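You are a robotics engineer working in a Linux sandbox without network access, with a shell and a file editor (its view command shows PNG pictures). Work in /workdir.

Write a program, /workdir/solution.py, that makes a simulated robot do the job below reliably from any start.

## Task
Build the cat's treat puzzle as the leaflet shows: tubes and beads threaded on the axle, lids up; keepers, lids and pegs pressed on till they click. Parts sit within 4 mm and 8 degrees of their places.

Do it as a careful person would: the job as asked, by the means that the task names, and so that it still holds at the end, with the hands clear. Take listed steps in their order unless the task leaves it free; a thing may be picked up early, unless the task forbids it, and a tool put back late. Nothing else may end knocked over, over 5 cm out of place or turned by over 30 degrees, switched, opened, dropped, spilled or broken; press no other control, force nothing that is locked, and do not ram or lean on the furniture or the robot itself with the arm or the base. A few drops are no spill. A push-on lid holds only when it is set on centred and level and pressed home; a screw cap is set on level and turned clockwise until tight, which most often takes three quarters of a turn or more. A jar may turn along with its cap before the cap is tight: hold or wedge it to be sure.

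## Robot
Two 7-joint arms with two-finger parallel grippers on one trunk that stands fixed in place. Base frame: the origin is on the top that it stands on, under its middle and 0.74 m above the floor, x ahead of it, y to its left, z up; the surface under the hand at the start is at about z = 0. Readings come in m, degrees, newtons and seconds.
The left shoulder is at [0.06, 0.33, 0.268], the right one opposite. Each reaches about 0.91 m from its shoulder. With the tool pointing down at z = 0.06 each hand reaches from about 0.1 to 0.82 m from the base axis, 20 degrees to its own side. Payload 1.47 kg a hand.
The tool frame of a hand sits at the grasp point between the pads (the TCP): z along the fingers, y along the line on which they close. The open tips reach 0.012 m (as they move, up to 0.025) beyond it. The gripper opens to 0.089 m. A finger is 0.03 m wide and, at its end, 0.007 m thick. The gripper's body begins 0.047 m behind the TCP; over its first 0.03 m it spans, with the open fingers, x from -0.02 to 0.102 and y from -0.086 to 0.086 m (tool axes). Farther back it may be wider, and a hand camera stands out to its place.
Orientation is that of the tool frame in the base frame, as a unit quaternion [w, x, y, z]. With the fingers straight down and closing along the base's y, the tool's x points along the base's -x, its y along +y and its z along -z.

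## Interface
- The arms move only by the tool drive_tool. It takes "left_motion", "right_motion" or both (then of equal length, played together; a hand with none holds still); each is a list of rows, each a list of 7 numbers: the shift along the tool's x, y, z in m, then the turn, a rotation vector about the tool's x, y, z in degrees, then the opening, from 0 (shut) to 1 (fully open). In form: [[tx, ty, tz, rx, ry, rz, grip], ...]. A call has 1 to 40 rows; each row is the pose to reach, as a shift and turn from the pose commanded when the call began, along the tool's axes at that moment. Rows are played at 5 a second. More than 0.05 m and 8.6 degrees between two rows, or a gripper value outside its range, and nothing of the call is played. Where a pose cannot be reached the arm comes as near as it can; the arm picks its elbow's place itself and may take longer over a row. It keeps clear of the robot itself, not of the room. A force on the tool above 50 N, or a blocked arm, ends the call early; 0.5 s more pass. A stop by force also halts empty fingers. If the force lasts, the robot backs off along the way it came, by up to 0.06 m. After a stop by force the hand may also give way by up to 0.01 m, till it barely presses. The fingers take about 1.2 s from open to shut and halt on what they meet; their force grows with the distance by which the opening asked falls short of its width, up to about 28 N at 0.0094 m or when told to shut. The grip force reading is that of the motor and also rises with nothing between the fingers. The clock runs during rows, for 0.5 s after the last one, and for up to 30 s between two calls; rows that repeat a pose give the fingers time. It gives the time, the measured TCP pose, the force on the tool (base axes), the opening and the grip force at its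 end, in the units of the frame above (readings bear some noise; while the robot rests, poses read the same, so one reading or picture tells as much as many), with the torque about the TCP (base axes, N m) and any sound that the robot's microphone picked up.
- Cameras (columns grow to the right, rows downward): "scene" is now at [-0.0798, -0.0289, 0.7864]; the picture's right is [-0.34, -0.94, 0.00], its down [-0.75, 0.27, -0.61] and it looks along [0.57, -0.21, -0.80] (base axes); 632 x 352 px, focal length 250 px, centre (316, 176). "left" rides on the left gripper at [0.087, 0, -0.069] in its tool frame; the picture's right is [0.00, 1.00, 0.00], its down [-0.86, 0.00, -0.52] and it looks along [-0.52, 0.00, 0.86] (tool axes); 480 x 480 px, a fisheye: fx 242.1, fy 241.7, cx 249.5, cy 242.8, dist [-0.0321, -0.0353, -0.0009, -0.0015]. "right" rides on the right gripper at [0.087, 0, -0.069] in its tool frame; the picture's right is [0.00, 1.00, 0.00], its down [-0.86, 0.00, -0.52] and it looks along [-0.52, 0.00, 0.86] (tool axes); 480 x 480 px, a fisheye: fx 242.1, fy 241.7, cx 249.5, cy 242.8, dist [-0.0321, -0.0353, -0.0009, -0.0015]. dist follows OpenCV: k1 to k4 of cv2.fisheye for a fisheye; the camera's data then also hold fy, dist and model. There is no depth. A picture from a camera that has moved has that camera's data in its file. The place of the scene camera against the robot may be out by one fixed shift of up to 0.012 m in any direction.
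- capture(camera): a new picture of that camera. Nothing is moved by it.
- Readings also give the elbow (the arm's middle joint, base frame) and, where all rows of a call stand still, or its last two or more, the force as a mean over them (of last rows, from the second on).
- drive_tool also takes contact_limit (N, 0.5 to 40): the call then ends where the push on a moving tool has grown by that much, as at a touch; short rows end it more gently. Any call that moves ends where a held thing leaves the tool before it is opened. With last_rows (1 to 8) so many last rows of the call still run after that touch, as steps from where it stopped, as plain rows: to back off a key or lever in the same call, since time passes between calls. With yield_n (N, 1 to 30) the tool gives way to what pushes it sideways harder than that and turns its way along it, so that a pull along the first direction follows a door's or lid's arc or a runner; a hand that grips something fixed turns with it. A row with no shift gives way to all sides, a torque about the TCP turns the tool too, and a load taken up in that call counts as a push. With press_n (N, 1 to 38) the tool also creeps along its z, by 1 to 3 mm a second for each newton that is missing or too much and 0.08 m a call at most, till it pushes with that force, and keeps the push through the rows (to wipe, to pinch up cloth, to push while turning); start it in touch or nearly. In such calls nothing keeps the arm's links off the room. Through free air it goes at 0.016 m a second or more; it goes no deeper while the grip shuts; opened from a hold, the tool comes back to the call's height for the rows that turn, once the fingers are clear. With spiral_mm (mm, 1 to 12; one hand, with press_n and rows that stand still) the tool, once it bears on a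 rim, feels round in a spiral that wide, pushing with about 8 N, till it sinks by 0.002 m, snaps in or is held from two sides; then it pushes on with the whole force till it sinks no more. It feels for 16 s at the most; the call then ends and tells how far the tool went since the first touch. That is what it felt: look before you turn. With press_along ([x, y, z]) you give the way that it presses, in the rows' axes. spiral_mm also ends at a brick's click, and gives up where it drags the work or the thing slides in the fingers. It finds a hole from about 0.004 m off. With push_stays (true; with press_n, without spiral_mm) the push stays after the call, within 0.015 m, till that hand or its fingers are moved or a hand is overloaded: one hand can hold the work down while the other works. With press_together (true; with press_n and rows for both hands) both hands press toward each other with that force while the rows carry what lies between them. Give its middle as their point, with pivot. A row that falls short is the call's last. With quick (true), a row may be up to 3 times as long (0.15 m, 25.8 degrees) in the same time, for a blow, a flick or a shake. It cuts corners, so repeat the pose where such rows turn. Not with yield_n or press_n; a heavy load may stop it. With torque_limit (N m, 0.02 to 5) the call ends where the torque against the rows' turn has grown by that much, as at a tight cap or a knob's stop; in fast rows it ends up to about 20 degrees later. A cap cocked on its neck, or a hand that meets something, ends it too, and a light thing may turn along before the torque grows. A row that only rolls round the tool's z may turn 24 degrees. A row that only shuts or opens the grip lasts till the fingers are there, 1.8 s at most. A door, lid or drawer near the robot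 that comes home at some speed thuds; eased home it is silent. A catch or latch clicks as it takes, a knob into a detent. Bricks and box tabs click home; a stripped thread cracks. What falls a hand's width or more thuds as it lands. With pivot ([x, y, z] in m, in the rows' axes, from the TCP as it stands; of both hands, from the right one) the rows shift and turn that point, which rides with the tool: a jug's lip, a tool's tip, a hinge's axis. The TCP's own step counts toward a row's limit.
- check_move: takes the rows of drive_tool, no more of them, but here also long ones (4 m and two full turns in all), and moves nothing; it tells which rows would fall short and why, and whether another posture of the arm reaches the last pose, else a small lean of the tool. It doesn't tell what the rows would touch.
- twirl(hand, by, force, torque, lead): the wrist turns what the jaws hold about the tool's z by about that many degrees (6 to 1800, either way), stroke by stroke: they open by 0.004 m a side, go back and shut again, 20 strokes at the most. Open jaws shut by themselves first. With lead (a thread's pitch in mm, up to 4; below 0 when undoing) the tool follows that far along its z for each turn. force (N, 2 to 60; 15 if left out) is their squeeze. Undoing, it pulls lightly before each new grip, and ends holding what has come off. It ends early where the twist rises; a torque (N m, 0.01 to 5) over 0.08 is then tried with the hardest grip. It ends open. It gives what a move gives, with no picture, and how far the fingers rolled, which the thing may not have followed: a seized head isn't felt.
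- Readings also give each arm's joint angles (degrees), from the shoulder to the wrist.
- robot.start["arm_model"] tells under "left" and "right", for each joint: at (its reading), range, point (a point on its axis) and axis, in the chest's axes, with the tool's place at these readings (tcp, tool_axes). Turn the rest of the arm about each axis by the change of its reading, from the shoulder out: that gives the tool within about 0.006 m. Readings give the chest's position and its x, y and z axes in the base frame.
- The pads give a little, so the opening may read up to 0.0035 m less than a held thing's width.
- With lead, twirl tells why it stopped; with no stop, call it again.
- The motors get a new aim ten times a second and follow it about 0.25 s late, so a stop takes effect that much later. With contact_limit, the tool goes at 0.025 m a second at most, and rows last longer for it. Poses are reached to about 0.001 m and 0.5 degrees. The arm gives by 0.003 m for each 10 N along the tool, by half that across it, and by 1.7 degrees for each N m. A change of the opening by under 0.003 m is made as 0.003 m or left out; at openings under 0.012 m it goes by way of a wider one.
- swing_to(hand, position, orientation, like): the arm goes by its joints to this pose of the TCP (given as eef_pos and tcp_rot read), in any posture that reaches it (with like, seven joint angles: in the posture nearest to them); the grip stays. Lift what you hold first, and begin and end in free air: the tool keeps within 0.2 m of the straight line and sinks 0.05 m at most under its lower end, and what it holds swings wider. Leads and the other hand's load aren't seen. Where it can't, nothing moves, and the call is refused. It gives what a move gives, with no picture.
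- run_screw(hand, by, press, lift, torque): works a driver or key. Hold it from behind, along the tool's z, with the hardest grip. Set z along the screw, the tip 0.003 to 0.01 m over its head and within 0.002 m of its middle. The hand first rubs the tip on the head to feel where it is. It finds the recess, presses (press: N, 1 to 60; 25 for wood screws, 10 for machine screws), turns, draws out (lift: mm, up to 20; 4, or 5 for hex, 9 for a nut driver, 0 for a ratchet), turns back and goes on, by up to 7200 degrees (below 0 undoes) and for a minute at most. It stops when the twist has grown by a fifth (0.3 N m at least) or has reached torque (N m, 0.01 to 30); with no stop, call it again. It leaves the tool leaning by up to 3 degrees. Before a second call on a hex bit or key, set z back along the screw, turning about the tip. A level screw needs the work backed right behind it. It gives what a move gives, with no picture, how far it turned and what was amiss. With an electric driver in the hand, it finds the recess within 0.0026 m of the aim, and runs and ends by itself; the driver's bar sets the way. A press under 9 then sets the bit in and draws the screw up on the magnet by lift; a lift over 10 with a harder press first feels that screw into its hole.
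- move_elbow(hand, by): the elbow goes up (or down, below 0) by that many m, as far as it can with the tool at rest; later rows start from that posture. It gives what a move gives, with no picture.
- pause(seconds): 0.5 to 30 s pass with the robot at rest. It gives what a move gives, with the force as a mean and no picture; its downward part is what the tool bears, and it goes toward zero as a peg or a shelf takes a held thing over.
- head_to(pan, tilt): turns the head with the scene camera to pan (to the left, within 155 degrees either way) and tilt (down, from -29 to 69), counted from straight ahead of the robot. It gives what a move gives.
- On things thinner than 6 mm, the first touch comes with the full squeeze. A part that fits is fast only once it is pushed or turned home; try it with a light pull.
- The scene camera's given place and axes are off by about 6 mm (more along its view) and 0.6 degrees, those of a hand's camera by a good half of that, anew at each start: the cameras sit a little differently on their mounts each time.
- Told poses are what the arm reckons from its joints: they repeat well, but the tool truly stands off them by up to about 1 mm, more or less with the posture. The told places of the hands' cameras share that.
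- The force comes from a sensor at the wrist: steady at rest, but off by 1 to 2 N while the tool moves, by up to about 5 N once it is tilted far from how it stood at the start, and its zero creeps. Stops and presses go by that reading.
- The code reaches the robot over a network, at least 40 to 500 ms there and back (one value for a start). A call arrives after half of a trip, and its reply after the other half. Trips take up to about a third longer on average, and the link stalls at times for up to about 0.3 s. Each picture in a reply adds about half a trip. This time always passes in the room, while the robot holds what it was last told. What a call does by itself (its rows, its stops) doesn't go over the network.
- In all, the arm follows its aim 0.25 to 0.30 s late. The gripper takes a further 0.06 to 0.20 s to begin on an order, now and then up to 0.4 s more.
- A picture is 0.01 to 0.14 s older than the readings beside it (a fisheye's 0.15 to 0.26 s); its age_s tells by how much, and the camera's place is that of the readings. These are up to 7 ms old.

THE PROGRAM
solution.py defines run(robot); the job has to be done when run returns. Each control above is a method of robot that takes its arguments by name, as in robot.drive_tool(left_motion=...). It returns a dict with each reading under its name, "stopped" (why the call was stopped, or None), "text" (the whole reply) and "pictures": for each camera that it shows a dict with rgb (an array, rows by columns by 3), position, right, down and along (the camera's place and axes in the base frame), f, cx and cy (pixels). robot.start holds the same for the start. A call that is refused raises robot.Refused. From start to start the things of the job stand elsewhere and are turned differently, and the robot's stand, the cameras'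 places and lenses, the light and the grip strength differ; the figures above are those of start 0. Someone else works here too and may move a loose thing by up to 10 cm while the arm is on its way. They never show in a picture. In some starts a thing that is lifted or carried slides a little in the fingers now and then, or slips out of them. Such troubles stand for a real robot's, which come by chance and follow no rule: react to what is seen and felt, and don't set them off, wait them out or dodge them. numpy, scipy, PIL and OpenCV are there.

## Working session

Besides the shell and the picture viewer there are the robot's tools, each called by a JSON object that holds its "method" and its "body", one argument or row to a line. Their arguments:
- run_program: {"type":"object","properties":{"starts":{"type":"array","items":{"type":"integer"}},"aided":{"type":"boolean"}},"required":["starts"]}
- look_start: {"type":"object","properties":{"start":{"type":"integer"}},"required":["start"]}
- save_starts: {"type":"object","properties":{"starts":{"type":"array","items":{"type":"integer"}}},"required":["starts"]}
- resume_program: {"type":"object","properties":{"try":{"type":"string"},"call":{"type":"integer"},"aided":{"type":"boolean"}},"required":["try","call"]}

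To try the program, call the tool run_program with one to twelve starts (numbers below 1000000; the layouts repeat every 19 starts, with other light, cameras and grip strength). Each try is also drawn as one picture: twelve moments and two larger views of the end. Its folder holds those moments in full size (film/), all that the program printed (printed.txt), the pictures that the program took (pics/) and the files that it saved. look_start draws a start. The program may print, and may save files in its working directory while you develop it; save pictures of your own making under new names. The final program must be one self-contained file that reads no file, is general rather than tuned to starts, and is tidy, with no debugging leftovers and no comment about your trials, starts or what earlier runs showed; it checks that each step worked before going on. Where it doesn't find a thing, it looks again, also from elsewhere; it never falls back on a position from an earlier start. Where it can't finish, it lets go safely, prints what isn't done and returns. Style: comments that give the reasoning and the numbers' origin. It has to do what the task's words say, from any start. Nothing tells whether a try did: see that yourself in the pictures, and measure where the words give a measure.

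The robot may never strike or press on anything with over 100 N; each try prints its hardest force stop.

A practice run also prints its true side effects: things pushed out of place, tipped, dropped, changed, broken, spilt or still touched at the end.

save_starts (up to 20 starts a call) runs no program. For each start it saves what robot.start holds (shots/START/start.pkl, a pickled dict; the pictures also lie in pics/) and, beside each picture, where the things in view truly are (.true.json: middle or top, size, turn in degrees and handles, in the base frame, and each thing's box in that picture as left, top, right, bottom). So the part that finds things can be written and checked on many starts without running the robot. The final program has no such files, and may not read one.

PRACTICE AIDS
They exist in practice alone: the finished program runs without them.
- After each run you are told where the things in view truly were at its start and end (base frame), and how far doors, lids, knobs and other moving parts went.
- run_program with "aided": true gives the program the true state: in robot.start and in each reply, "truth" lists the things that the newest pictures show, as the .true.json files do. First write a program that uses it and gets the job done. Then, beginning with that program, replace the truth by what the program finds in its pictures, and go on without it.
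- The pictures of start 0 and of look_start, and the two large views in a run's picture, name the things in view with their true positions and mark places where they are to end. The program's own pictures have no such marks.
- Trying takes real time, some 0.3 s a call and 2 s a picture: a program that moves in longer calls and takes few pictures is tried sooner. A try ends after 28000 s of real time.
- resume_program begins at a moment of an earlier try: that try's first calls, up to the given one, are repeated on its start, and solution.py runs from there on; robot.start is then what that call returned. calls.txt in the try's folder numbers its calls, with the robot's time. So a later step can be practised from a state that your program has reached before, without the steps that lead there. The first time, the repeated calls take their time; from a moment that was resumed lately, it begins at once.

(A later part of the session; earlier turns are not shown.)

```bash
cd /workdir/dev; cat motion.py; cat dbg.py; cat drop.py
```

```text
# ---------------------------------------------------------------- the hands

FULL_OPENING = 0.0887
DOWN = np.diag([1.0, -1.0, -1.0])
# The hand camera's place and line of sight in the tool's frame; pitched by OVERHEAD it looks straight down.
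CAMERA, SIGHT, OVERHEAD = np.array([0.087, 0, -0.069]), unit(np.array([-0.52, 0, 0.855])), -31


class Mishap(Exception):
    """Something went wrong that another attempt may put right."""


def tool(p, yaw, pitch=0.0):
    """A hand pointing down, its camera side towards yaw; pitch leans the fingers away from the camera."""
    return Pose(p, turn(Z, yaw) @ turn(Y, pitch) @ DOWN)


def sighting(at, distance, R):
    """The hand, turned by R, with at in the middle of its camera's picture."""
    return Pose(at - R @ (SIGHT * distance + CAMERA), R)


def looking(at, distance, yaw, pitch=OVERHEAD):
    return sighting(at, distance, tool(at, yaw, pitch).R)


def heading(pose):
    """The yaw of tool(), read from the line on which the fingers close."""
    return np.degrees(np.arctan2(pose.R[0, 1], -pose.R[1, 1]))


def fingertips(opening):
    """The fingers' four end corners. They swing on links 55 mm long: 12 mm beyond the TCP when open, 24 when shut."""
    reach = np.sqrt(0.055 ** 2 - (opening / 2 - 0.0089) ** 2) - 0.030
    return np.array([(x, y * opening / 2, reach) for x in (-0.015, 0.015) for y in (-1, 1)])


def hand_shape(opening):
    """Body, fingers and knuckles in the tool's frame, a little larger than they look from the camera."""
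    inner, end = opening / 2 / MM + 1.2, fingertips(opening)[0, 2] / MM
    solids = [box((-25, 35), (-70, 70), (-75, -49))]
    for side in (-1, 1):
        solids.append(Solid([(x, side * (inner + y), end + z) for x in (-17, 17)
                             for y, z in ((0, 1), (7, 1), (12, -20), (15, -45), (0, -60))]))
        solids.append(Solid([(x, side * y, z) for x in (-19, 19)
                             for y, z in ((inner, end - 36), (inner + 18, end - 36), (inner + 42, -50), (5, -55))]))
    return solids


OPEN_FINGERS = Patch([box((-13.6, 15.3), (side * 44.35, side * 52), (-26, 10)) for side in (-1, 1)], darkness, lit=-10)
CAMERA_AND_WRIST = [box((35, 102), (-30, 30), (-110, -47)), box((-30, 35), (-55, 55), (-110, -75)),
                    lathe([(-240, 48), (-110, 48)])]


class Hand:
    def __init__(self, robot, side, rest):
        self.robot, self.side, self.rest = robot, side, rest
        self.model = robot.start["arm_model"][side]
        self.chest = np.array(robot.start["chest position"])
        self.shoulder = self.chest + self.model["point"][1]
        self.mount = np.zeros(6)
        self.load, self.in_hand, self.clicked = None, None, False
        self.read(robot.start)
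        self.opening = min(self.width, FULL_OPENING)
        self.aim = self.pose

    def read(self, reply):
        w, *xyz = reply[self.side + "_tcp_rot"]
        self.pose = Pose(reply[self.side + "_eef_pos"], Rotation.from_quat([*xyz, w]).as_matrix())
        self.force = np.array(reply[self.side + "_wrist_force"])
        self.width = reply[self.side + "_gripper_width"]
        self.elbow = np.array(reply[self.side + "_elbow"])
        # Passing over the shoulder can leave its first and third joints half a turn round, near the first one's stop.
        self.twisted = abs(reply[self.side + "_joint angles"][2]) > 80
        self.reply = reply
        self.clicked |= reply.get("heard") == "snap"
        if self.load:
            self.load.pose = self.pose * self.in_hand
            # The pads give by up to 3.5 mm, so only a narrower reading means that the part is gone.
            if self.width < self.load.part.width - 0.006 or "left the tool" in (reply["stopped"] or ""):
                lost, self.load = self.load, None
                lost.known = False
                raise Mishap(f"the {lost.part.name} slipped out of the fingers")
        return reply

    def shape(self, opening=None):
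        return hand_shape(opening or max(self.width, self.opening)) + CAMERA_AND_WRIST

    def overlap(self):
        """How far the load's top stands above the fingertips, and so how far it could slide without dropping."""
        return self.load.skin[:, 2].max() - (self.pose * fingertips(self.load.part.width))[:, 2].min()

    def calm(self):
        """The arm creeps on after a move, and a picture is up to 0.26 s older than the place it is given."""
        self.read(self.robot.pause(seconds=0.7))

    def picture(self):
        view = View(self.robot.capture(camera=self.side)["pictures"][self.side], self.pose, self.mount)
        view.screens.append((hand_shape(self.width), self.pose, [OPEN_FINGERS]))
        return view

    def kinematics(self, joints):
        """The tool's pose, and each joint's point and axis, at these joint angles."""
        chain, points, axes = Pose(self.chest), [], []
        for point, axis, by in zip(self.model["point"], self.model["axis"], joints - self.model["at"]):
            points.append(chain * point)
            axes.append(chain.R @ axis)
            spin = turn(unit(np.array(axis)), by)
            chain = chain * Pose(point - spin @ point, spin)
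        hand = Pose(self.model["tcp"], nearest_rotation(np.array(self.model["tool_axes"]).T))
        return chain * hand, np.array(points), np.array(axes)

    def elbow_up(self, goal):
        """Joint angles for goal with the elbow high (third joint straight), and how far they miss it."""
        joints = np.array([0.0, 10, 0, 90, 0, 80, 0])
        low, high = np.array(self.model["range"]).T
        moving = [0, 1, 3, 4, 5, 6]
        for _ in range(60):
            pose, points, axes = self.kinematics(joints)
            miss = np.r_[goal.p - pose.p, 0.3 * Rotation.from_matrix(goal.R @ pose.R.T).as_rotvec()]
            if np.linalg.norm(miss) < 1e-4:
                break
            rates = np.r_[np.cross(axes, pose.p - points).T, 0.3 * axes.T][:, moving]
            step = np.linalg.solve(rates.T @ rates + 2e-4 * np.eye(6), rates.T @ miss)
            joints[moving] += np.degrees(step) * min(1, 0.3 / abs(step).max())
            joints = np.clip(joints, low, high)
        return joints, np.linalg.norm(miss)

    def reaches(self, goal):
        """With 15 mm to spare, and short of the ends of the elbow's and the wrist's ranges.
        Stretched any further, the upper arm would come down on the easel."""
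        joints, miss = self.elbow_up(goal.shifted(0.015 * unit((goal.p - self.shoulder) * (1, 1, 0))))
        return miss < 5e-4 and 45 < joints[3] < 170 and abs(joints[6]) < 160

    def at_ease(self, goal):
        """In reach and with the wrist bent: to get past a straight wrist, the arm swings its elbow far down."""
        return self.reaches(goal) and self.elbow_up(goal)[0][5] > 10

    def wrist_room(self, goal, points):
        """The sixth joint's housing stands off the tool's axis: about 190 mm long and 100 thick."""
        _, joints, axes = self.kinematics(self.elbow_up(goal)[0])
        return min(np.linalg.norm(points - joints[5] - along * axes[5], axis=1).min() for along in (-0.045, 0, 0.045)) - 0.05

    def nearest(self, pose):
        """pose, drawn towards the middle of the arm's range until it is in reach."""
        for _ in range(20):
            if self.reaches(pose):
                break
            pose = pose.shifted(0.02 * unit((self.shoulder + 0.4 * X - pose.p) * (1, 1, 0)))
        return pose

    def roll(self, pose):
        """The heading, counted from the direction in which the arm reaches out."""
        x, y, _ = pose.p - self.shoulder
        return wrap(heading(pose) - np.degrees(np.arctan2(y, x)))

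    def bearing(self, pose):
        """The heading, counted so that it never jumps within the wrist's range."""
        x, y, _ = pose.p - self.shoulder
        return np.degrees(np.arctan2(y, x)) + self.roll(pose)

    def path(self, start, goal, step):
        """Poses on a straight line. The hand turns about the vertical, which keeps a load upright. Where its pitch
        changes anyway, it rolls about itself instead, which keeps the wrist from swinging out of reach."""
        by = self.bearing(goal) - self.bearing(start)
        lean = Rotation.from_matrix(goal.R @ start.R.T @ turn(Z, -by)).as_rotvec(degrees=True)
        if np.linalg.norm(lean) < 10:
            def turned(k):
                return turn(Z, by * (k - 1)) @ turn(lean, k) @ turn(Z, by) @ start.R
        else:
            lean = Rotation.from_matrix(goal.R @ turn(Z, by) @ start.R.T).as_rotvec(degrees=True)

            def turned(k):
                return turn(lean, k) @ start.R @ turn(Z, -by * k)
        swept = Rotation.from_matrix([turned(k + 0.01) @ turned(k).T for k in (0, 0.5, 1)]).magnitude().max() / 0.01
        count = int(max(1, np.ceil(np.linalg.norm(goal.p - start.p) / step), np.ceil(np.degrees(swept) / 8)))
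        return [Pose(start.p + (goal.p - start.p) * k, turned(k)) for k in np.arange(1, count + 1) / count]

    def drive(self, poses, **options):
        rows = [self.aim.inverse() * pose for pose in poses]
        rows = [[*row.p, *Rotation.from_matrix(row.R).as_rotvec(degrees=True), self.opening / FULL_OPENING] for row in rows]
        self.aim = poses[-1]
        return self.read(self.robot.drive_tool(**{self.side + "_motion": np.array(rows).tolist()}, **options))

    def follow(self, stations, step=None, **feeling):
        """Through free air; returns whether the hand got to the last of the stations.
        The elbow sinks as the hand turns, so it is brought up again after every 70 degrees."""
        step = step or (0.03 if self.load else 0.045)
        poses = [self.pose]
        for station in stations:
            poses += self.path(poses[-1], station, step)
        turned = np.cumsum(Rotation.from_matrix([a.R.T @ b.R for a, b in zip(poses, poses[1:])]).magnitude())
        stages = np.degrees(turned) // 70 + np.arange(len(turned)) // 40
        self.aim = self.pose
        for stage in np.unique(stages):
            if stage:
                self.raise_elbow()
            if self.drive(list(compress(poses[1:], stages == stage)), **feeling)["stopped"]:
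                self.raise_elbow()
                if feeling:
                    return False
                raise Mishap(f"the {self.side} arm was stopped on its way")
        return self.is_at(stations[-1], 0.006)

    def is_at(self, goal, within):
        """A turn counts by how far it moves the wrist, 0.12 m away."""
        miss = self.pose.inverse() * goal
        return max(np.linalg.norm(miss.p), 0.12 * Rotation.from_matrix(miss.R).magnitude()) < within

    def move(self, *goals, step=None):
        """Each goal is held for a row, so that no corner is cut."""
        if not self.follow([goal for goal in goals for _ in range(2)], step):
            raise Mishap(f"the {self.side} arm fell short")

    def touch(self, goal, step=0.003):
        """Slowly towards goal. Returns how far short of it the hand met something."""
        self.aim = self.pose
        way = unit(goal.p - self.pose.p)
        self.drive(self.path(self.pose, goal, max(step, np.linalg.norm(goal.p - self.pose.p) / 38)) + [goal], contact_limit=4)
        self.aim = self.pose
        return (goal.p - self.pose.p) @ way

    def steer(self, aim):
        """A step in touch with something, where the arm stays behind its aim. The last rows give a mean force."""
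        self.drive(self.path(self.aim, aim, 0.004) + [aim] * 2)

    def grip(self, opening):
        self.opening = opening
        self.drive([self.aim] * 2)

    def swing(self, goal):
        x, y, z, w = Rotation.from_matrix(goal.R).as_quat()
        self.read(self.robot.swing_to(hand=self.side, position=goal.p.tolist(), orientation=[w, x, y, z],
                                      like=self.elbow_up(goal)[0].tolist()))
        self.aim = self.pose

    def straighten(self):
        """Back to the posture with the elbow high. The hand strays on the way, so this is done well above everything."""
        x, y, z = self.pose.p
        high = self.nearest(Pose((max(x, 0.48), y, 0.33), self.pose.R))
        self.follow([self.pose.shifted(max(0.3 - z, 0) * Z), high])
        self.swing(high)

    def raise_elbow(self):
        """Left to itself the elbow sinks sideways, which makes the arm soft and brings it near the easel."""
        sunk = self.kinematics(self.elbow_up(self.pose)[0])[1][3, 2] - self.elbow[2]
        if sunk > 0.02:
            self.read(self.robot.move_elbow(hand=self.side, by=float(sunk)))


import pickle, sys as _sys, traceback as _tb, base64 as _b64, builtins as _bi
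np.set_printoptions(precision=1,suppress=True,linewidth=250)
_log=open('log.txt','w',buffering=1); _S={'calls':0,'pics':0,'t':0,'truth':None,'att':0,'job':None}; _known={}
def log(*a): _bi.print(f"{_S['t']:6.0f} c{_S['calls']}",*a,file=_log)
def print(*a): log('!!',*a); _bi.print(f"{_S['t']:.0f}",*a)
def _who(k=2): return '<'.join(f.name for f in _tb.extract_stack()[::-1] if f.name[0] not in '_<' and f.name not in('attempt','build','run','look','log') and f.filename==_who.__code__.co_filename)[:60]
def _watch(truth):
    if truth: _S['truth']=truth
    for t in truth or []:
        c=np.r_[t['centre'],t.get('tilt',0)/1000]; K=_known.setdefault(t['name'],[])
        if not any(np.linalg.norm(c-k)<0.0025 for k in K):
            if _S['pics']>14: log(f"      truth {t['name']} {t['centre']} yaw {t['yaw']} tilt {t.get('tilt')}")
            K.append(c)
class _Robot:
    def __init__(s,r): s.r=r; s.start=dict(r.start); s.Refused=r.Refused
    def __getattr__(s,n):
        def _call(**k):
            rep=getattr(s.r,n)(**k); _S['calls']+=1; _S['t']=rep.get('time',_S['t'])
            if n in('move_elbow','swing_to'): log('  ',n,k.get('hand'),k.get('by'),np.round(rep[k['hand']+'_joint angles']))
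            if rep.get('stopped') or rep.get('heard'): log('   STOP' if rep.get('stopped') else '   HEARD',(rep.get('stopped') or '')[:70],rep.get('heard'),_who(),*([np.round(rep['right_joint angles']),np.round(rep['left_joint angles'])] if 'blocked' in (rep.get('stopped') or '') else []))
            return rep
        return _call
def _picture(h):
    r=h.robot.capture(camera=h.side); pic=r['pictures'][h.side]; _S['pics']+=1; j=_S['job']; label=_who()
    pickle.dump({'pic':pic,'truth':r.get('truth'),'side':h.side,'mount':h.mount.copy(),'label':label,'state':{'p':h.pose.p,'R':h.pose.R,'w':h.width},
       'things':[(_nm(t.part),t.pose.p,t.pose.R,t.known) for t in [j.base]+j.kit]},open(f"v{_S['pics']:03d}.pkl",'wb'))
    log(f"  pic {_S['pics']} {h.side[0]} {label}"); _watch(r.get('truth'))
    v=View(pic,h.pose,h.mount); v.screens.append((hand_shape(h.width),h.pose,[OPEN_FINGERS])); return v
Hand.picture=_picture
_KEY={'threaded axle':'green treat tube','upright':'upright','keeper':'axle keeper','lid':'tube lid','peg':'maze peg','bead':'spacer bead','cup':'paw cup','axle':'axle','base':'cat puzzle base','green tube':'green treat tube','orange tube':'orange treat tube','purple tube':'purple treat tube'}
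def _err(part,pose):
    T=[t for t in _S['truth'] or [] if t['name']==_KEY[part.name]]
    if not T: return ''
    c=pose*(part.line if part.kind is AXLE else (0,0,part.height/2)); t=min(T,key=lambda t:np.linalg.norm(t['centre']-c))
    return (f"true z {t['foot_top_z']} " if part is AXLE else '')+(f"tilt {t.get('tilt')} " if t.get('tilt',0)>3 else '')+'vs truth '+str(np.r_[(c-t['centre'])*1000,wrap(pose.yaw-t['yaw']+(90 if part is UPRIGHT else 0),180) if part.period else 0])
_PARTS=[p for k in[BASE,UPRIGHT,KEEPER,LID,PEG,BEAD,CUP,ORANGE,GREEN,PURPLE,AXLE,TRAIN] for p in k.attitudes[:3]+([UPENDED[k]] if k is KEEPER else k.attitudes[3:])]+[UPENDED[UPRIGHT]]
def _nm(p): return p.name+('' if p is p.kind else '#'+str(p.kind.attitudes.index(p) if p in p.kind.attitudes else 9 if p in UPENDED.values() else 'M'))
_refine=refine
def refine(patches,views,pose,*a,**k):
    q,m=_refine(patches,views,pose,*a,**k); f=_sys._getframe(1).f_code.co_name
    if f not in('find','level','<listcomp>','<genexpr>','check_load','calibrate'):
        part=[p for p in _PARTS if patches[0] in p.patches]
        if part:
            part=part[0]; log('    fit',f,_nm(part),'d',(q.p-pose.p)*1000,Rotation.from_matrix(q.R@pose.R.T).as_rotvec(degrees=True),f'm {m:.2f}',_err(part,q),*(['tip',(q*AXLE_TIP).p*1000] if part is AXLE else []))
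    return q,m
def _wrap(cls,name,after):
    f=getattr(cls,name)
    def _g(s,*a,**k):
        r=f(s,*a,**k); after(s,r,*a); return r
    _g.__name__=name; setattr(cls,name,_g)
_wrap(Rod,'check',lambda s,r,*a:log('    rod',f'm {r[1]:.2f}',_err(AXLE,r[0])))
_wrap(Hand,'steer',lambda s,r,*a:log('     steer',s.pose.p*1000,'lag',(s.aim.p-s.pose.p)*1000,'F',s.force,'M',np.array(s.reply[s.side+'_moment'])*10,*(['FL',np.array(s.reply['left_wrist_force'])] if _S['job'].left.load else [])))
_wrap(Hand,'touch',lambda s,r,*a:log(f'    touch {_who()[:22]} short {r*1000:.1f}',s.pose.p*1000,'F',s.force))
_wrap(Hand,'grip',lambda s,r,*a:log(f'    grip {a[0]:.3f} w {s.width}','F',s.force,'J',np.round(s.reply[s.side+'_joint angles']).astype(int)))
_wrap(Job,'calibrate',lambda s,r,h:log(' CAL',h.side,h.mount*1000,_err(BASE,s.base.pose)))
_wrap(Job,'lay_out_bench',lambda s,r:log(' BENCH',s.bench.p*1000,s.easel))
_wrap(Job,'pocket_side',lambda s,r,t:log(' pocket',r,t.pose.yaw))
def _load(s,h,v):
    before=h.load.pose; _check_load(s,h,v); q,m=_refine(h.load.part.patches,[v],h.load.pose,(0.5,1.5,4,0,1,0),standing(h.pose.p,heading(h.pose)))
    log('    load',_nm(h.load.part),'slid',(h.load.pose.p-before.p)*1000,'refit',(q.p-h.load.pose.p)*1000,f'm {m:.2f}',_err(h.load.part,h.load.pose))
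_check_load=Job.check_load; Job.check_load=_load
def _found(s,r,views,around,radius,count,strayed):
    r=sorted(r,key=lambda f:-f[1]); (_S['att']>4 or not r or r[0][1]<0.8) and log('    find',_nm(s),*[f'{m:.2f} t{p.tilt:.0f} z{p.p[2]*1000:.0f} {_err(s,p).replace('vs truth ','') or p.p*1000}' for p,m in r[:3] if m>0.4])
_wrap(Part,'find',_found); _wrap(Rod,'find',_found)
def _state(j):
    P=lambda p:p and (p.p.tolist(),p.R.tolist())
    return {'att':_S['att'],'things':[(P(t.pose),t.known,P(t.seat),P(t.home),P(t.taken_from),_PARTS.index(t.part if t.part in _PARTS else t.part.kind)) for t in [j.base]+j.kit],'spots':[p.tolist() for p in j.spots],'threaded':[j.kit.index(t) for t in j.threaded],'places':[float(j.tube_places.get(p,0)) for p in TUBES],'bench':P(j.bench),'easel':[float(e) for e in j.easel],
      'hands':[(h.mount.tolist(),h.load and j.kit.index(h.load),P(h.in_hand),float(h.opening),h.load is not None) for h in(j.left,j.right)],'start':{k:j.left.robot.start[k] for k in('arm_model','chest position')}}
def _restore(j,d):
    P=lambda p:p and Pose(*p)
    for t,(p,k,s,h,f,i) in zip([j.base]+j.kit,d['things']): t.pose,t.known,t.seat,t.home,t.taken_from,t.part=P(p),k,P(s),P(h),P(f),_PARTS[i]
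    j.spots=[np.array(p) for p in d['spots']]
    j.threaded=[j.kit[i] for i in d['threaded']]; j.tube_places=dict(zip(TUBES,d.get('places',[]))); j.bench=P(d['bench']); j.easel=d['easel'] if type(d['easel']) is list else (0.342,d['easel'])
    for h,(m,l,ih,o,has) in zip((j.left,j.right),d['hands']): h.mount[:]=m; h.load=j.kit[l] if has else None; h.in_hand=P(ih); h.opening=o
_attempt=Job.attempt
def _att(j,step,*a):
    _S['att']+=1
    if RESUME and _S['att']<RESUME['att']: return True
    if RESUME and _S['att']==RESUME['att']: _restore(j,RESUME)
    if _S['att']==HOOK_AT: hook(j)
    if _S['att']==STOP_AT: return False
    log('STEP',_S['att'],step.__name__,*[getattr(x,'name',getattr(x,'side','')) for x in a]); pickle.dump(_state(j),open(f"ck{_S['att']:02d}_c{_S['calls']}.pkl",'wb'))
    return _attempt(j,step,*a)
Job.attempt=_att
_init=Job.__init__; _swing=Hand.swing
def _jinit(j,robot): _S['job']=j; _init(j,robot)
Job.__init__=_jinit
_run=run
def run(robot):
    r=_Robot(robot)
    if RESUME: r.start.update(RESUME['start']); _S['pics']=300
    try: _run(r)
    except Exception: print(_tb.format_exc()[-900:])
    print('end',_S['calls'],'calls',_S['pics'],'pics')
_pick=Job.pick
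def _lpick(j,hand,thing,holds):
    room,hold,op=j.grasp(hand,thing,holds); q=thing.pose*hold
    log('   pick',hand.side,_nm(thing.part),f'w {thing.part.width*1000:.0f} room {room*1000:.1f} heading {heading(q):.0f} lean {180-q.tilt:.0f} tips z {(q*fingertips(thing.part.width))[:,2].min()*1000:.1f} snags {len(thing.snags)}',(q.p-thing.pose.p)*1000)
    return _pick(j,hand,thing,holds)
Job.pick=_lpick
RESUME=None; HOOK_AT=STOP_AT=0
_wrap(Job,'identify',lambda s,r,t,*a:_S['att']>4 and log('   identified',t.known and _nm(t.part),t.pose.p*1000,round(t.pose.yaw),'tilt',round(t.pose.tilt)))
_wrap(Job,'free_spot',lambda s,r,h,*a:log('   spot',h.side,_nm(h.load.part),r.p*1000,round(r.yaw),'heading',round(heading(s.holding(h,r))),'for',*[u.side for u,_ in a]))

def _trial_goal(j,kind,rng):
    b=j.base.pose
    if kind is LID: return (j.train.seat.shifted((j.tube_places[list(TUBES)[rng.integers(3)]],0,0.0814)),90,(0,))
    if kind is KEEPER: return (standing(SOCKET*(rng.choice([-1,1]),1,0)+0.1363*Z),90,None)
    if kind is PEG: return (standing(STUDS[rng.integers(4)],-90),0,None)
    if kind is CUP: return (standing(RING,-90),0,None)
    if kind is UPRIGHT: return (standing(SOCKET*(rng.choice([-1,1]),1,1),-90),0,None)
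    if kind is BEAD: return (b.inverse()*j.bench*Pose((-0.05,0,0.03)),j.bench.yaw-180,None)
    return (b.inverse()*j.bench*Pose((-0.05,0,0)),j.bench.yaw,(0,-15,-30,-40))
def _drop(j,hand,thing,seat,rng):
    goal=j.holding(hand,j.base.pose*seat).shifted((0.056 if thing.part is UPRIGHT else 0.037)*Z)
    way=j.route(hand,goal)+[goal]; k=rng.integers(2,len(way)); u=rng.random()
    last=Pose(way[k-1].p*(1-u)+way[k].p*u,way[k].R)
    hand.follow(way[:k]+[last],step=0.012)
    log('DROP',_nm(thing.part),thing.pose.p*1000,'base frame',(j.base.pose.inverse()*thing.pose.p)*1000)
    w=thing.part.width; hand.load=None; thing.known=False; hand.grip(w+0.004); hand.grip(0)
def hook(j):
    global print
    rng=np.random.default_rng(SEED+int(j.base.pose.p[0]*1e4)); say=print; print=lambda *a:log('!!',*a); res=[]; dead=[]
    for k,kind in enumerate(KINDS):
        L=[t for t in j.loose(kind) if t not in dead]
        if not L: continue
        thing=L[rng.integers(len(L))]; seat,towards,pitches=_trial_goal(j,kind,rng); hand=j.left if kind in TUBES else j.right
        def take(): j.take(hand,thing,towards,pitches)
        def drop(): take(); _drop(j,hand,thing,seat,rng)
        def recover(): take(); j.set_down(hand,j.free_spot(hand) if rng.random()<0.3 or kind in(UPRIGHT,LID) else standing(thing.home.p,thing.home.yaw if kind.period else hand.load.pose.yaw)); thing.known=kind is not BEAD
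        log('TRIAL',k,kind.name); ok=_attempt(j,drop); c=_S['calls']; ok=ok and _attempt(j,recover)
        log('RESULT',k,kind.name,ok,_S['calls']-c); res.append(f"{kind.name}:{_S['calls']-c if ok else 'FAIL'}")
        if not ok:
            dead.append(thing); _attempt(j,j.retire)
    say(*res); print=say
```

```bash
cd /workdir/dev; sed -n 1,470p job.py
```

```text
# ---------------------------------------------------------------- the job

# Where the hands search: the middle of the top, and its right and left thirds with the parts that lie there.
MIDDLE = np.array([0.53, -0.2, PLATE_TOP])
RIGHT_SIDE, RIGHT_KIT = np.array([0.54, -0.56, MAT]), [UPRIGHT] * 2 + [KEEPER] * 2 + [PEG] * 4 + [BEAD] * 2 + [CUP]
LEFT_SIDE, LEFT_KIT = np.array([0.55, 0.13, MAT]), [AXLE, PURPLE, GREEN, ORANGE] + [LID] * 3
# Bare wood that both hands reach, between the left mat and the robot.
BARE = np.array([0.29, 0.18, TOP])
TOUR = [np.array([x, y, MAT]) for x in (0.48, 0.66) for y in (-0.6, -0.33, -0.06, 0.2)] + [BARE]
# Distance, yaw and pitch of the views of the base from which each camera's mount is worked out.
CALIBRATION = {"right": [(0.28, 0, -25), (0.25, 90, -15), (0.2, 45, 15), (0.25, -80, -15), (0.18, 0, -20)],
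               "left": [(0.28, 0, -20), (0.28, 80, 0), (0.2, 20, -10), (0.27, -100, -31), (0.25, -50, -35)]}
# Offsets in steps for feeling round an opening that was missed: the aim itself, then two rings.
FEEL = np.array([(0, 0)] + [(r * np.cos(a), r * np.sin(a)) for r in (1, 2) for a in np.arange(6 * r) * np.pi / (3 * r)])


class Thing:
    """One of the kit's parts. home is where it was first found, seat its place on the base once it is there.
    snags are points beside it that the fingers have to keep clear of, as seen or felt."""

    def __init__(self, part, pose):
        self.part, self.pose, self.known, self.snags = part, pose, False, []
        self.home = self.seat = self.taken_from = None

    @property
    def skin(self):
        return self.pose * self.part.skin

    @property
    def spot(self):
        """The place under its middle, no lower than a mat."""
        skin = self.skin
        return np.r_[(skin.min(0) + skin.max(0))[:2] / 2, max(skin[:, 2].min(), MAT)]

    @property
    def askew(self):
        return self.pose.tilt > 3 or min(abs(self.pose.p[2] - z) for z in LEVELS) > 0.003

    def holds(self, towards, pitches=None):
        """The hand's poses for taking it, in its own frame: first those at the first pitch and a heading near towards."""
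        pitches = pitches or self.part.pitches
        options = sorted((abs(wrap(self.pose.yaw + yaw - towards)) + 4 * abs(pitch - pitches[0]), yaw, pitch)
                         for yaw in range(0, 360, min(self.part.period, 180) or 15) for pitch in pitches)
        return [self.part.hold(yaw, pitch) for _, yaw, pitch in options]


class Job:
    def __init__(self, robot):
        self.left = Hand(robot, "left", tool((0.42, 0.52, 0.3), 0))
        self.right = Hand(robot, "right", tool((0.48, -0.52, 0.28), 0))
        self.base = Thing(BASE, Pose(MIDDLE))
        self.kit = [Thing(part, Pose(RIGHT_SIDE)) for part in RIGHT_KIT] + [Thing(part, Pose(LEFT_SIDE)) for part in LEFT_KIT]
        self.train = Thing(TRAIN, Pose(BARE))
        self.kit.append(self.train)
        self.threaded, self.tube_places = [], {}
        self.axle = self.loose(AXLE)[0]
        self.bench, self.spots = None, []
        # The left corner of the easel's foot; until it is measured, as far out as it could be.
        self.easel = 0.37, 0.06

    def loose(self, part):
        return [thing for thing in self.kit if thing.part.kind is part and not thing.seat and thing not in self.threaded]

    def other(self, hand):
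        return self.left if hand is self.right else self.right

    def free_hands(self, thing):
        """The empty hands, the one nearer to thing first."""
        return sorted((hand for hand in (self.right, self.left) if not hand.load),
                      key=lambda hand: np.linalg.norm(hand.shoulder - thing.pose.p))

    # ------------------------------------------------------------ getting about

    def clutter(self, hand, without):
        """Points on the known things and their stands, on the other hand if it has to stay,
        and on the leaflet's easel and the basin that stand before the robot."""
        other = self.other(hand)
        # The easel leans back by 25 degrees and may stand askew by 7.
        points = [[(min(self.easel[0] + 0.12 * along, 0.37) - 0.46 * z, self.easel[1] - along, z)
                   for along in np.arange(0, 0.52, 0.02) for z in np.arange(0, 0.29, 0.02)],
                  [(0.36, y, 0.1) for y in np.arange(-0.76, -0.44, 0.02)]]
        points += [thing.skin for thing in [self.base] + self.kit if thing.known and thing is not without]
        points += [thing.home * solid.skin for thing in self.kit if thing.home for solid in STANDS.get(thing.part.kind, ())]
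        points += [other.pose * solid.skin for solid in other.shape() if other.load]
        return np.vstack(points)

    def workable(self, p):
        return (0.05 if p[1] > self.easel[1] + 0.02 else self.easel[0] - 0.01) < p[0] < 0.85

    @staticmethod
    def clearance(solids, poses, points):
        near = [pose.inverse() * points[np.linalg.norm(points - pose.p, axis=1) < 0.28] for pose in poses]
        near = np.vstack(near + [[(1, 1, 1)]])
        return min(solid.distance(near).min() for solid in solids)

    def route(self, hand, goal, clear=0.015):
        """Stations on the way to goal, clear above all that lies under it. A load is kept low, so that it can't fall
        far: its way bends round what is tall, and the hand turns early or late. An empty hand goes straight,
        and higher than any part could be that was moved meanwhile."""
        start, load = hand.pose, hand.load
        chord = (goal.p - start.p) * (1, 1, 0)
        turns = [pose.R for pose in [start] + hand.path(start, goal, np.inf)]
        strides = int(np.linalg.norm(chord) / (0.027 if load else 0.04)) + 1
        count = strides + len(turns) - 1 if load else max(strides + 1, len(turns))
        line, lane = np.linspace(start.p, goal.p, count), 0.01 * np.cross(Z, unit(chord + 1e-9))
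        held = hand.in_hand * load.part.skin if load else np.zeros((1, 3))
        body = thinned(np.vstack([solid.skin for solid in hand.shape()] + [held]), 0.01)
        relief = Relief(self.clutter(hand, load), PLATE_TOP)

        def lowest(places, R):
            return relief.depth(places[..., None, :] * (1, 1, 0) + body @ R.T).max(-1) + clear

        def risk(places, R):
            """How far it would fall. Being over another part, or near the top's far edge or the easel, adds to that."""
            beneath = relief.depth(places * (1, 1, 0) + R @ held.mean(0) * (1, 1, 0))
            return lowest(places, R) + (held @ R[2]).min() + 2 * beneath + 2 * np.maximum(abs(places[:, 0] - 0.53) - 0.12, 0)

        def stations(offsets, turned):
            places = line + np.convolve(offsets, (0.25, 0.5, 0.25), "full")[1:-1, None] * lane
            places[[0, -1]] = start.p, goal.p
            z = np.array([lowest(p, R) for p, R in zip(places, turned)])
            z = np.maximum(z, np.r_[start.p[2], np.zeros(count - 2), goal.p[2]] if load else np.maximum(line[:, 2], 0.18))
            # It climbs at 45 degrees and is up a stride early, as the arm cuts corners.
            gone = np.cumsum(np.linalg.norm(np.diff(places[:, :2], axis=0, prepend=places[:1, :2]), axis=1))
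            z = (z - np.maximum(abs(gone - gone[:, None]) - 0.03, 0)).max(1)
            return [Pose([*p[:2], height], R) for p, height, R in zip(places, z, turned)]
        options = [(np.inf, np.zeros(count), [turns[k] for k in np.linspace(0.5, len(turns) - 0.5, count).astype(int)])]
        for lead in np.unique(np.linspace(0, strides - 1, 5).astype(int)) if load else ():
            turned = [turns[k] for k in np.clip(np.arange(count) - lead, 0, len(turns) - 1)]
            lanes = np.arange(-22, 23)[:, None] * lane
            offsets, cost = cheapest_lanes(np.array([risk(p + lanes, R) for p, R in zip(line, turned)]))
            options.append((cost, offsets, turned))
        for _, offsets, turned in sorted(options, key=lambda option: option[0]):
            way = stations(offsets, turned)
            if all(hand.at_ease(pose) for pose in way[2:-2:3]):
                break
        return [hand.nearest(pose) for pose in way[:1] + way + way[-1:]]

    def carry(self, hand, goal):
        """Slowly and by feel, since a load that slides down in the fingers would be dragged through what lies below.
        After a touch the load is looked at, and goes on higher. Returns the goal, put right for any slide."""
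        place = goal * hand.in_hand
        for clear in 0.015, 0.025, 0.04, 0.06:
            goal = self.holding(hand, place)
            if hand.follow(self.route(hand, goal, clear) + [goal] * 2, contact_limit=4):
                return goal
            self.check_load(hand, self.look(hand))
        raise Mishap(f"the {hand.load.part.name} doesn't get to its place")

    def travel(self, hand, goal):
        other = self.other(hand)
        if not other.load and goal is not hand.rest and np.linalg.norm(other.pose.p - other.rest.p) > 0.02:
            self.travel(other, other.rest)
        if hand.twisted and not hand.load:
            hand.straighten()
        if len(hand.path(hand.pose.shifted((goal.p - hand.pose.p) * Z), goal, 0.02)) > 1:
            if hand.load:
                goal = self.carry(hand, goal)
            elif not hand.follow(self.route(hand, goal)) or hand.twisted:
                hand.straighten()
                if not hand.follow(self.route(hand, goal)):
                    raise Mishap(f"the {hand.side} arm fell short")
        if not hand.is_at(goal, 0.002):
            hand.move(goal)
        hand.raise_elbow()

    def look(self, hand, pose=None):
        if pose:
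            self.travel(hand, pose)
        hand.calm()
        view = hand.picture()
        view.screens += [(thing.part.solids, thing.pose, thing.part.patches) for thing in self.kit
                         if thing.known and np.linalg.norm((thing.pose.p - view.eye.p)[:2]) < 0.25]
        return view

    def overlook(self, hand, at, distance):
        """A view from as nearly straight above as the wrist allows, with the fingers wide open and so out of the
        picture's middle. A hand with a load stays turned as it is, or the tubes could slide off the axle."""
        at = np.array([max(at[0], 0.4 if at[1] < self.easel[1] + 0.08 else 0.28), at[1], at[2]])
        x, y, _ = at - hand.shoulder
        if hand.load:
            pose = hand.nearest(sighting(at, distance, hand.pose.R))
        else:
            poses = [hand.nearest(looking(at, distance, np.degrees(np.arctan2(y, x)), pitch)) for pitch in (OVERHEAD, -20, -10)]
            pose, hand.opening = next(filter(hand.at_ease, poses), poses[-1]), FULL_OPENING
        points = self.clutter(hand, hand.load)
        while pose.p[2] < 0.3 and self.clearance(hand.shape(), [pose], points) < 0.02:
            pose = hand.nearest(pose.shifted(0.02 * Z))
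        return self.look(hand, pose)

    # ------------------------------------------------------------ finding things

    def seek_base(self, hand):
        """Its outline can't tell which way round it stands; its sockets are on the side of the robot."""
        shapes = [standing((0, 0, TOP), yaw) for yaw in range(0, 180, 6)]
        for aside, distance in ((0, 0.34), (0.06 * X, 0.38), (0.1 * Y, 0.38), (-0.1 * Y, 0.38)):
            view = self.overlook(hand, self.base.pose.p + aside, distance)
            for guess in search(BASE.patches[0], [view], self.base.pose.p, 0.2, shapes, 2):
                pose, match = refine(BASE.patches, [view], guess, (20, 20, 5, 0, 0, 8), reaches=(12, 5, 2))
                if match > 0.6:
                    return self.put_base(pose)
        raise Mishap("the base is not to be seen")

    def put_base(self, pose):
        self.base.pose, self.base.known = standing([*pose.p[:2], TOP], pose.yaw), True
        for thing in self.kit:
            if thing.seat:
                thing.pose = self.base.pose * thing.seat

    def check_base(self, hand, view):
        """Bring the base's place up to date. Returns how far it has moved."""
        before = self.base.pose
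        pose, match = refine(BASE.patches, [view], before, (5, 5, 0, 0, 0, 3))
        if match < 0.65:
            self.seek_base(hand)
            return np.inf
        self.put_base(pose)
        return np.linalg.norm(self.base.pose * SOCKET - before * SOCKET)

    def calibrate(self, hand):
        """The camera sits some 4 mm and 0.4 degrees off its told place; only the true one makes all views agree."""
        self.seek_base(hand)
        at = self.base.pose.p + PLATE_TOP * Z + (0.05 * Y if hand is self.left else 0)
        views = [self.look(hand, hand.nearest(looking(at, *sight))) for sight in CALIBRATION[hand.side]]

        def arrange(u):
            hand.mount[:] = u[:6] * np.repeat([0.004, 0.007], 3)
            pose = self.base.pose.nudged(np.r_[u[6:9] * (0.01, 0.01, 0.001), 0, 0, u[9] * 0.05])
            return [(BASE.patches[0], view, pose) for view in views] + [(OPEN_FINGERS, view, view.hand) for view in views]
        u, _ = fit(arrange, 10, (14, 8, 4, 2))
        pose = arrange(u)[0][2]
        if min(refine(BASE.patches, [view], pose, (0.1, 0, 0, 0, 0, 0), reaches=(2,))[1] for view in views) < 0.5:
            hand.mount[:] = 0
            raise Mishap("the views of the base don't agree")
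        self.put_base(pose)

    def identify(self, thing, views, around, radius, leaning):
        """Take thing to be the best fit whose place no other thing takes up, in the room or in all the pictures.
        Holes that are seen as well count for more than a bare outline that fits a little better."""
        others = [other for other in self.kit if other.known and other is not thing]
        count = 3 + sum(other.part.kind is thing.part.kind for other in others)

        def vacant(part, pose):
            core = pose * (0.7 * part.skin + 0.3 * part.skin.mean(0))
            for other in others:
                back, solids = other.pose.inverse(), other.part.solids
                sights = [(back * view.eye.p, back * core.mean(0, keepdims=True)) for view in views]
                alike = other.part.kind is part.kind and all(any(solid.blocks(*sight) for solid in solids) for sight in sights)
                if alike or np.any([solid.distance(back * core) < 0 for solid in solids], 0).mean() > 0.2:
                    return False
            # A scrap of an outline fits anywhere, so most of it has to show in one picture.
            return max(view.shows(core, None).mean() for view in views) > 0.6
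        fits = [(match + 0.1 * len(part.patches), part, pose)
                for part in (thing.part.kind.attitudes if thing.home else [thing.part])
                for pose, match in part.find(views, around, radius, count, leaning)
                if match > 0.7 and self.workable(pose.p) and vacant(part, pose)]
        thing.known = bool(fits)
        if fits:
            _, thing.part, thing.pose = max(fits, key=lambda fitted: fitted[0])
            thing.home = thing.home or thing.pose

    def sweep(self, hand, around):
        """Pairs of views from above, each with its middle: of around from several sides, then all over the top.
        Where something tall stands at around, what was dropped may lie on that."""
        perch = Relief(self.clutter(hand, None), MAT).depth(around * (1, 1, 0))
        around = np.r_[around[:2], MAT]
        tour = sorted(TOUR, key=lambda middle: np.linalg.norm(middle - around))
        pairs = [(around, Y), (around, X), *((middle, X + Y) for middle in tour), (around, X - Y)]
        if perch > 0.05:
            pairs.insert(1, (np.r_[around[:2], perch], Y))
        for middle, way in pairs:
            yield middle, [self.overlook(hand, middle + side * 0.06 * unit(way), 0.33) for side in (-1, 1)]

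    def survey(self, hand, around, things):
        for middle, views in self.sweep(hand, around):
            for thing in things:
                if not thing.known:
                    self.identify(thing, views, middle, 0.24, leaning=False)
            if all(thing.known for thing in things):
                return
        raise Mishap("not found: " + ", ".join(thing.part.name for thing in things if not thing.known))

    def examine(self, thing, leaning=False):
        """Whether it is really there, and which way up, shows only from close by."""
        at, thing.known = thing.spot, True
        views = [self.overlook(self.free_hands(thing)[0], at + side * 0.05 * Y, 0.21) for side in (-1, 1)]
        for view in views:
            view.screens = [screen for screen in view.screens if screen[1] is not thing.pose]
        self.identify(thing, views, at, 0.03, leaning)
        if thing.known and thing.part is KEEPER:
            # The brightness of its top varies by 8 % at most, that of its hollow by 13 % at least.
            top = thing.pose * (np.array(list(product(range(-8, 9, 2), range(-20, 21, 2), [14.5]))) * MM)
            shades = [darkness(view.sample(view.project(top)))[view.shows(top, None)] for view in views]
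            if any(len(shade) > 100 and shade.std() > 0.11 for shade in shades):
                thing.part = UPENDED[KEEPER]
        if thing.known:
            thing.snags += thing.part.ledges(views, thing.pose)
        return views

    def track_down(self, thing):
        """Find a thing that was moved or dropped, however it lies. Returns close views of it."""
        last = thing.part, thing.pose
        for middle, views in self.sweep(self.free_hands(thing)[0], thing.spot):
            self.identify(thing, views, middle, 0.24, leaning=True)
            if thing.known:
                views = self.examine(thing, leaning=True)
            if thing.known:
                return views
        thing.part, thing.pose = last
        raise Mishap(f"not found: {thing.part.name}")

    def find_again(self, first):
        """What moved it may have moved the loose things around it as well, and those would be in the fingers' way."""
        lost = [] if first.known else [first]
        for thing in lost:
            views = self.track_down(thing)
            for other in self.kit:
                near = other.known and other.pose.p[2] < 0.02 and np.linalg.norm(other.pose.p - thing.pose.p) < 0.15
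                if near and other not in lost + self.threaded + [self.axle] and not other.seat:
                    pose, match = likeliest(other.part.check(view, other.pose) for view in views)
                    if match < 0.5 or np.linalg.norm(pose.p - other.pose.p) > 0.004:
                        other.known = False
                        lost.append(other)

    def lay_out_bench(self):
        """The line on which the axle is threaded: its tip at the bench's origin, the rest along x. It runs aslant,
        so that the right wrist stays in front of the easel, and leaves room for the last tube at the top's left edge."""
        view = self.overlook(self.left, BARE, 0.36)
        steps, lanes = np.arange(0, 0.3, 0.002), np.arange(-0.04, 0.041, 0.01)

        def bare(way):
            places = BARE + steps[:, None] * way + lanes[:, None, None] * np.cross(Z, way)
            return np.median(steps[np.argmax(WOOD(view.sample(view.project(places))) < 0.5, axis=1)])
        left, right, ahead = bare(Y), bare(-Y), bare(X)
        if left + right < 0.33 or ahead < 0.05:
            raise Mishap("no room to thread the axle")
        self.bench = standing(BARE + (min(ahead - 0.085, 0.05), left - 0.19, 0), 100)
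        end = BARE[1] - right
        foot = np.array([[(x, end - y, TOP) for x in np.arange(0.38, 0.28, -0.002)] for y in (0.01, 0.02, 0.03)])
        white = np.median(whiteness(view.sample(view.project(foot))), 0)
        self.easel = foot[0, np.argmax(white > white.max() - 0.7), 0] + 0.003, end + 0.005
        # Level places for setting a part down: on the bench, and wherever one stood at first.
        self.spots = [self.bench * (x, y, 0) for x in np.arange(-0.06, 0.13, 0.03) for y in (0, 0.03)]
        self.spots += [thing.home.p for thing in self.kit if thing.home and thing.part not in STANDS]

    # ------------------------------------------------------------ taking and leaving

    def room(self, hand, pose, opening, width, points):
        """How much room the hand has on its way down to pose, and as it closes. A pose that the arm can't take
        at ease has none to spare, and so is a last resort."""
        if not (hand.reaches(pose) and hand.reaches(pose.shifted(0.12 * Z))):
            return -np.inf
        return min(self.clearance(hand.shape(opening), [pose.shifted(z * Z) for z in np.arange(0, 0.11, 0.02)], points),
                   self.clearance(hand_shape(width), [pose], points) + 0.002,
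                   hand.wrist_room(pose, points), np.inf if hand.at_ease(pose) else 0)

    def surroundings(self, hand, thing):
        """The clutter round thing, without the plate or mat that it lies on."""
        points = np.vstack([self.clutter(hand, thing), *thing.snags])
        return points[points[:, 2] > min(thing.skin[:, 2].min(), PLATE_TOP) + 0.002]

    def grasp(self, hand, thing, holds):
        """Room, hold and opening: the first of the holds that has 3 mm of room, or else the one with the most."""
        points, plans = self.surroundings(hand, thing), []
        for hold in holds:
            for opening in thing.part.width + np.array([0.018, 0.009]):
                plans.append((self.room(hand, thing.pose * hold, opening, thing.part.width, points), hold, opening))
                if plans[-1][0] > 0.003:
                    return plans[-1]
        return max(plans, key=lambda plan: plan[0])

    def pick(self, hand, thing, holds):
        """Hover over thing and look, until it is seen where the hand is about to take it; then close on it."""
        part = thing.part
        for _ in range(3):
            room, hold, hand.opening = self.grasp(hand, thing, holds)
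            if room == -np.inf:
                break
            pose = thing.pose * hold
            rise = thing.skin[:, 2].max() + 0.03 - (pose * fingertips(part.width))[:, 2].min()
            seen, match = part.check(self.look(hand, pose.shifted(rise * Z)), thing.pose)
            if match < 0.55:
                break
            moved, thing.pose = np.linalg.norm(seen.p - thing.pose.p), seen
            if moved < 0.008:
                return self.close_on(hand, thing, seen * hold)
        thing.known = False
        raise Mishap(f"the {part.name} is not where it seemed to be, or out of reach")

    def close_on(self, hand, thing, pose):
        part, opening = thing.part, hand.opening
        thing.known = False
        hand.move(pose.shifted((hand.pose.p[2] - pose.p[2] - 0.015) * Z))
        met = hand.touch(pose, step=0.005) > 0.003
        if not met:
            hand.grip(0)
            if isinstance(part, Makeshift) and hand.width > 0.006:
                part.width = hand.width
        if met or abs(hand.width - part.width) > 0.004:
            hand.grip(opening)
            thing.snags += list(hand.pose * fingertips(opening + 0.007))
            raise Mishap(f"the fingers met something beside the {part.name}, or didn't close on it")
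        # The fingers centre the part between them and square it up.
        yaw = heading(hand.pose)
        if part.period == 360 and abs(wrap(thing.pose.yaw - yaw)) > 90:
            yaw += 180
        held = hand.pose.inverse() * standing(thing.pose.p, yaw)
        hand.load, hand.in_hand, hand.clicked = thing, Pose(held.p * (1, 0, 1), held.R), False
        thing.known, thing.snags = True, []
        if not thing.seat:
            thing.taken_from = hand.pose * hand.in_hand

    def clear_out(self, thing):
        """Move a thing that lies askew or hemmed in to a free level place, by the best hold that has room."""
        around = {hand: self.surroundings(hand, thing) for hand in self.free_hands(thing)}
        parts = [Makeshift(thing.part, thing.pose, yaw) for yaw in range(0, 180, 15)]
        options = [(cost, part, hold) for part in parts if part.width < 0.065 for cost, hold in part.rated_holds()]
        # The hand's shape is drawn up to 2 mm too large, so even that much overlap is worth a careful try.
        plan = -0.002, None
        for _, part, hold in sorted(options, key=lambda option: option[0]):
            for hand, points in around.items():
                pose, opening = part.pose * hold, part.width + 0.009
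                if plan[0] <= 0.003 and self.clearance(hand_shape(opening), [pose], points) > plan[0]:
                    room = self.room(hand, pose, opening, part.width, points)
                    plan = max(plan, (room, hand, part, hold), key=lambda plan: plan[0])
        if not plan[1]:
            thing.known, thing.snags = False, []
            raise Mishap(f"the fingers don't get at the {thing.part.name}")
        _, hand, thing.part, hold = plan
        thing.pose = thing.part.pose
        self.pick(hand, thing, [hold])
        thing.taken_from = self.free_spot(hand)
        self.set_down(hand, thing.taken_from)
        self.make_sure(thing)

    def make_sure(self, thing):
        self.examine(thing)
        if not thing.known:
            raise Mishap(f"the {thing.part.name} didn't stay as it was set down")

    def take_by(self, hand, thing, holds):
        """Pick thing up by one of the holds. If none is free, it is first moved, by whichever hand gets at it."""
        room = self.grasp(hand, thing, holds)[0]
        if room < 0.003:
            for carrier in self.free_hands(thing):
                plain = thing.holds(0, (0, -15, -30, -40))
                if self.grasp(carrier, thing, plain)[0] > 0.003:
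                    self.pick(carrier, thing, plain)
                    self.set_down(carrier, self.free_spot(carrier, (hand, holds[0])))
                    break
            else:
                if room < 0:
                    self.clear_out(thing)
                    raise Mishap(f"the {thing.part.name} had to be moved first")
        self.pick(hand, thing, holds)

    def stand_up(self, thing):
        """Find thing if it is lost, and if it has fallen over, bring it back on its foot by quarter turns.
        Lying, its ends may look alike, so the look afterwards may well find it on its head."""
        self.find_again(thing)
        if thing.askew:
            self.clear_out(thing)
        for _ in range(6):
            part, hand = thing.part, self.free_hands(thing)[0]
            if not part.righted:
                return
            self.take_by(hand, thing, part.turning_holds())
            thing.part, hand.in_hand = part.righted, hand.in_hand * part.tip
```

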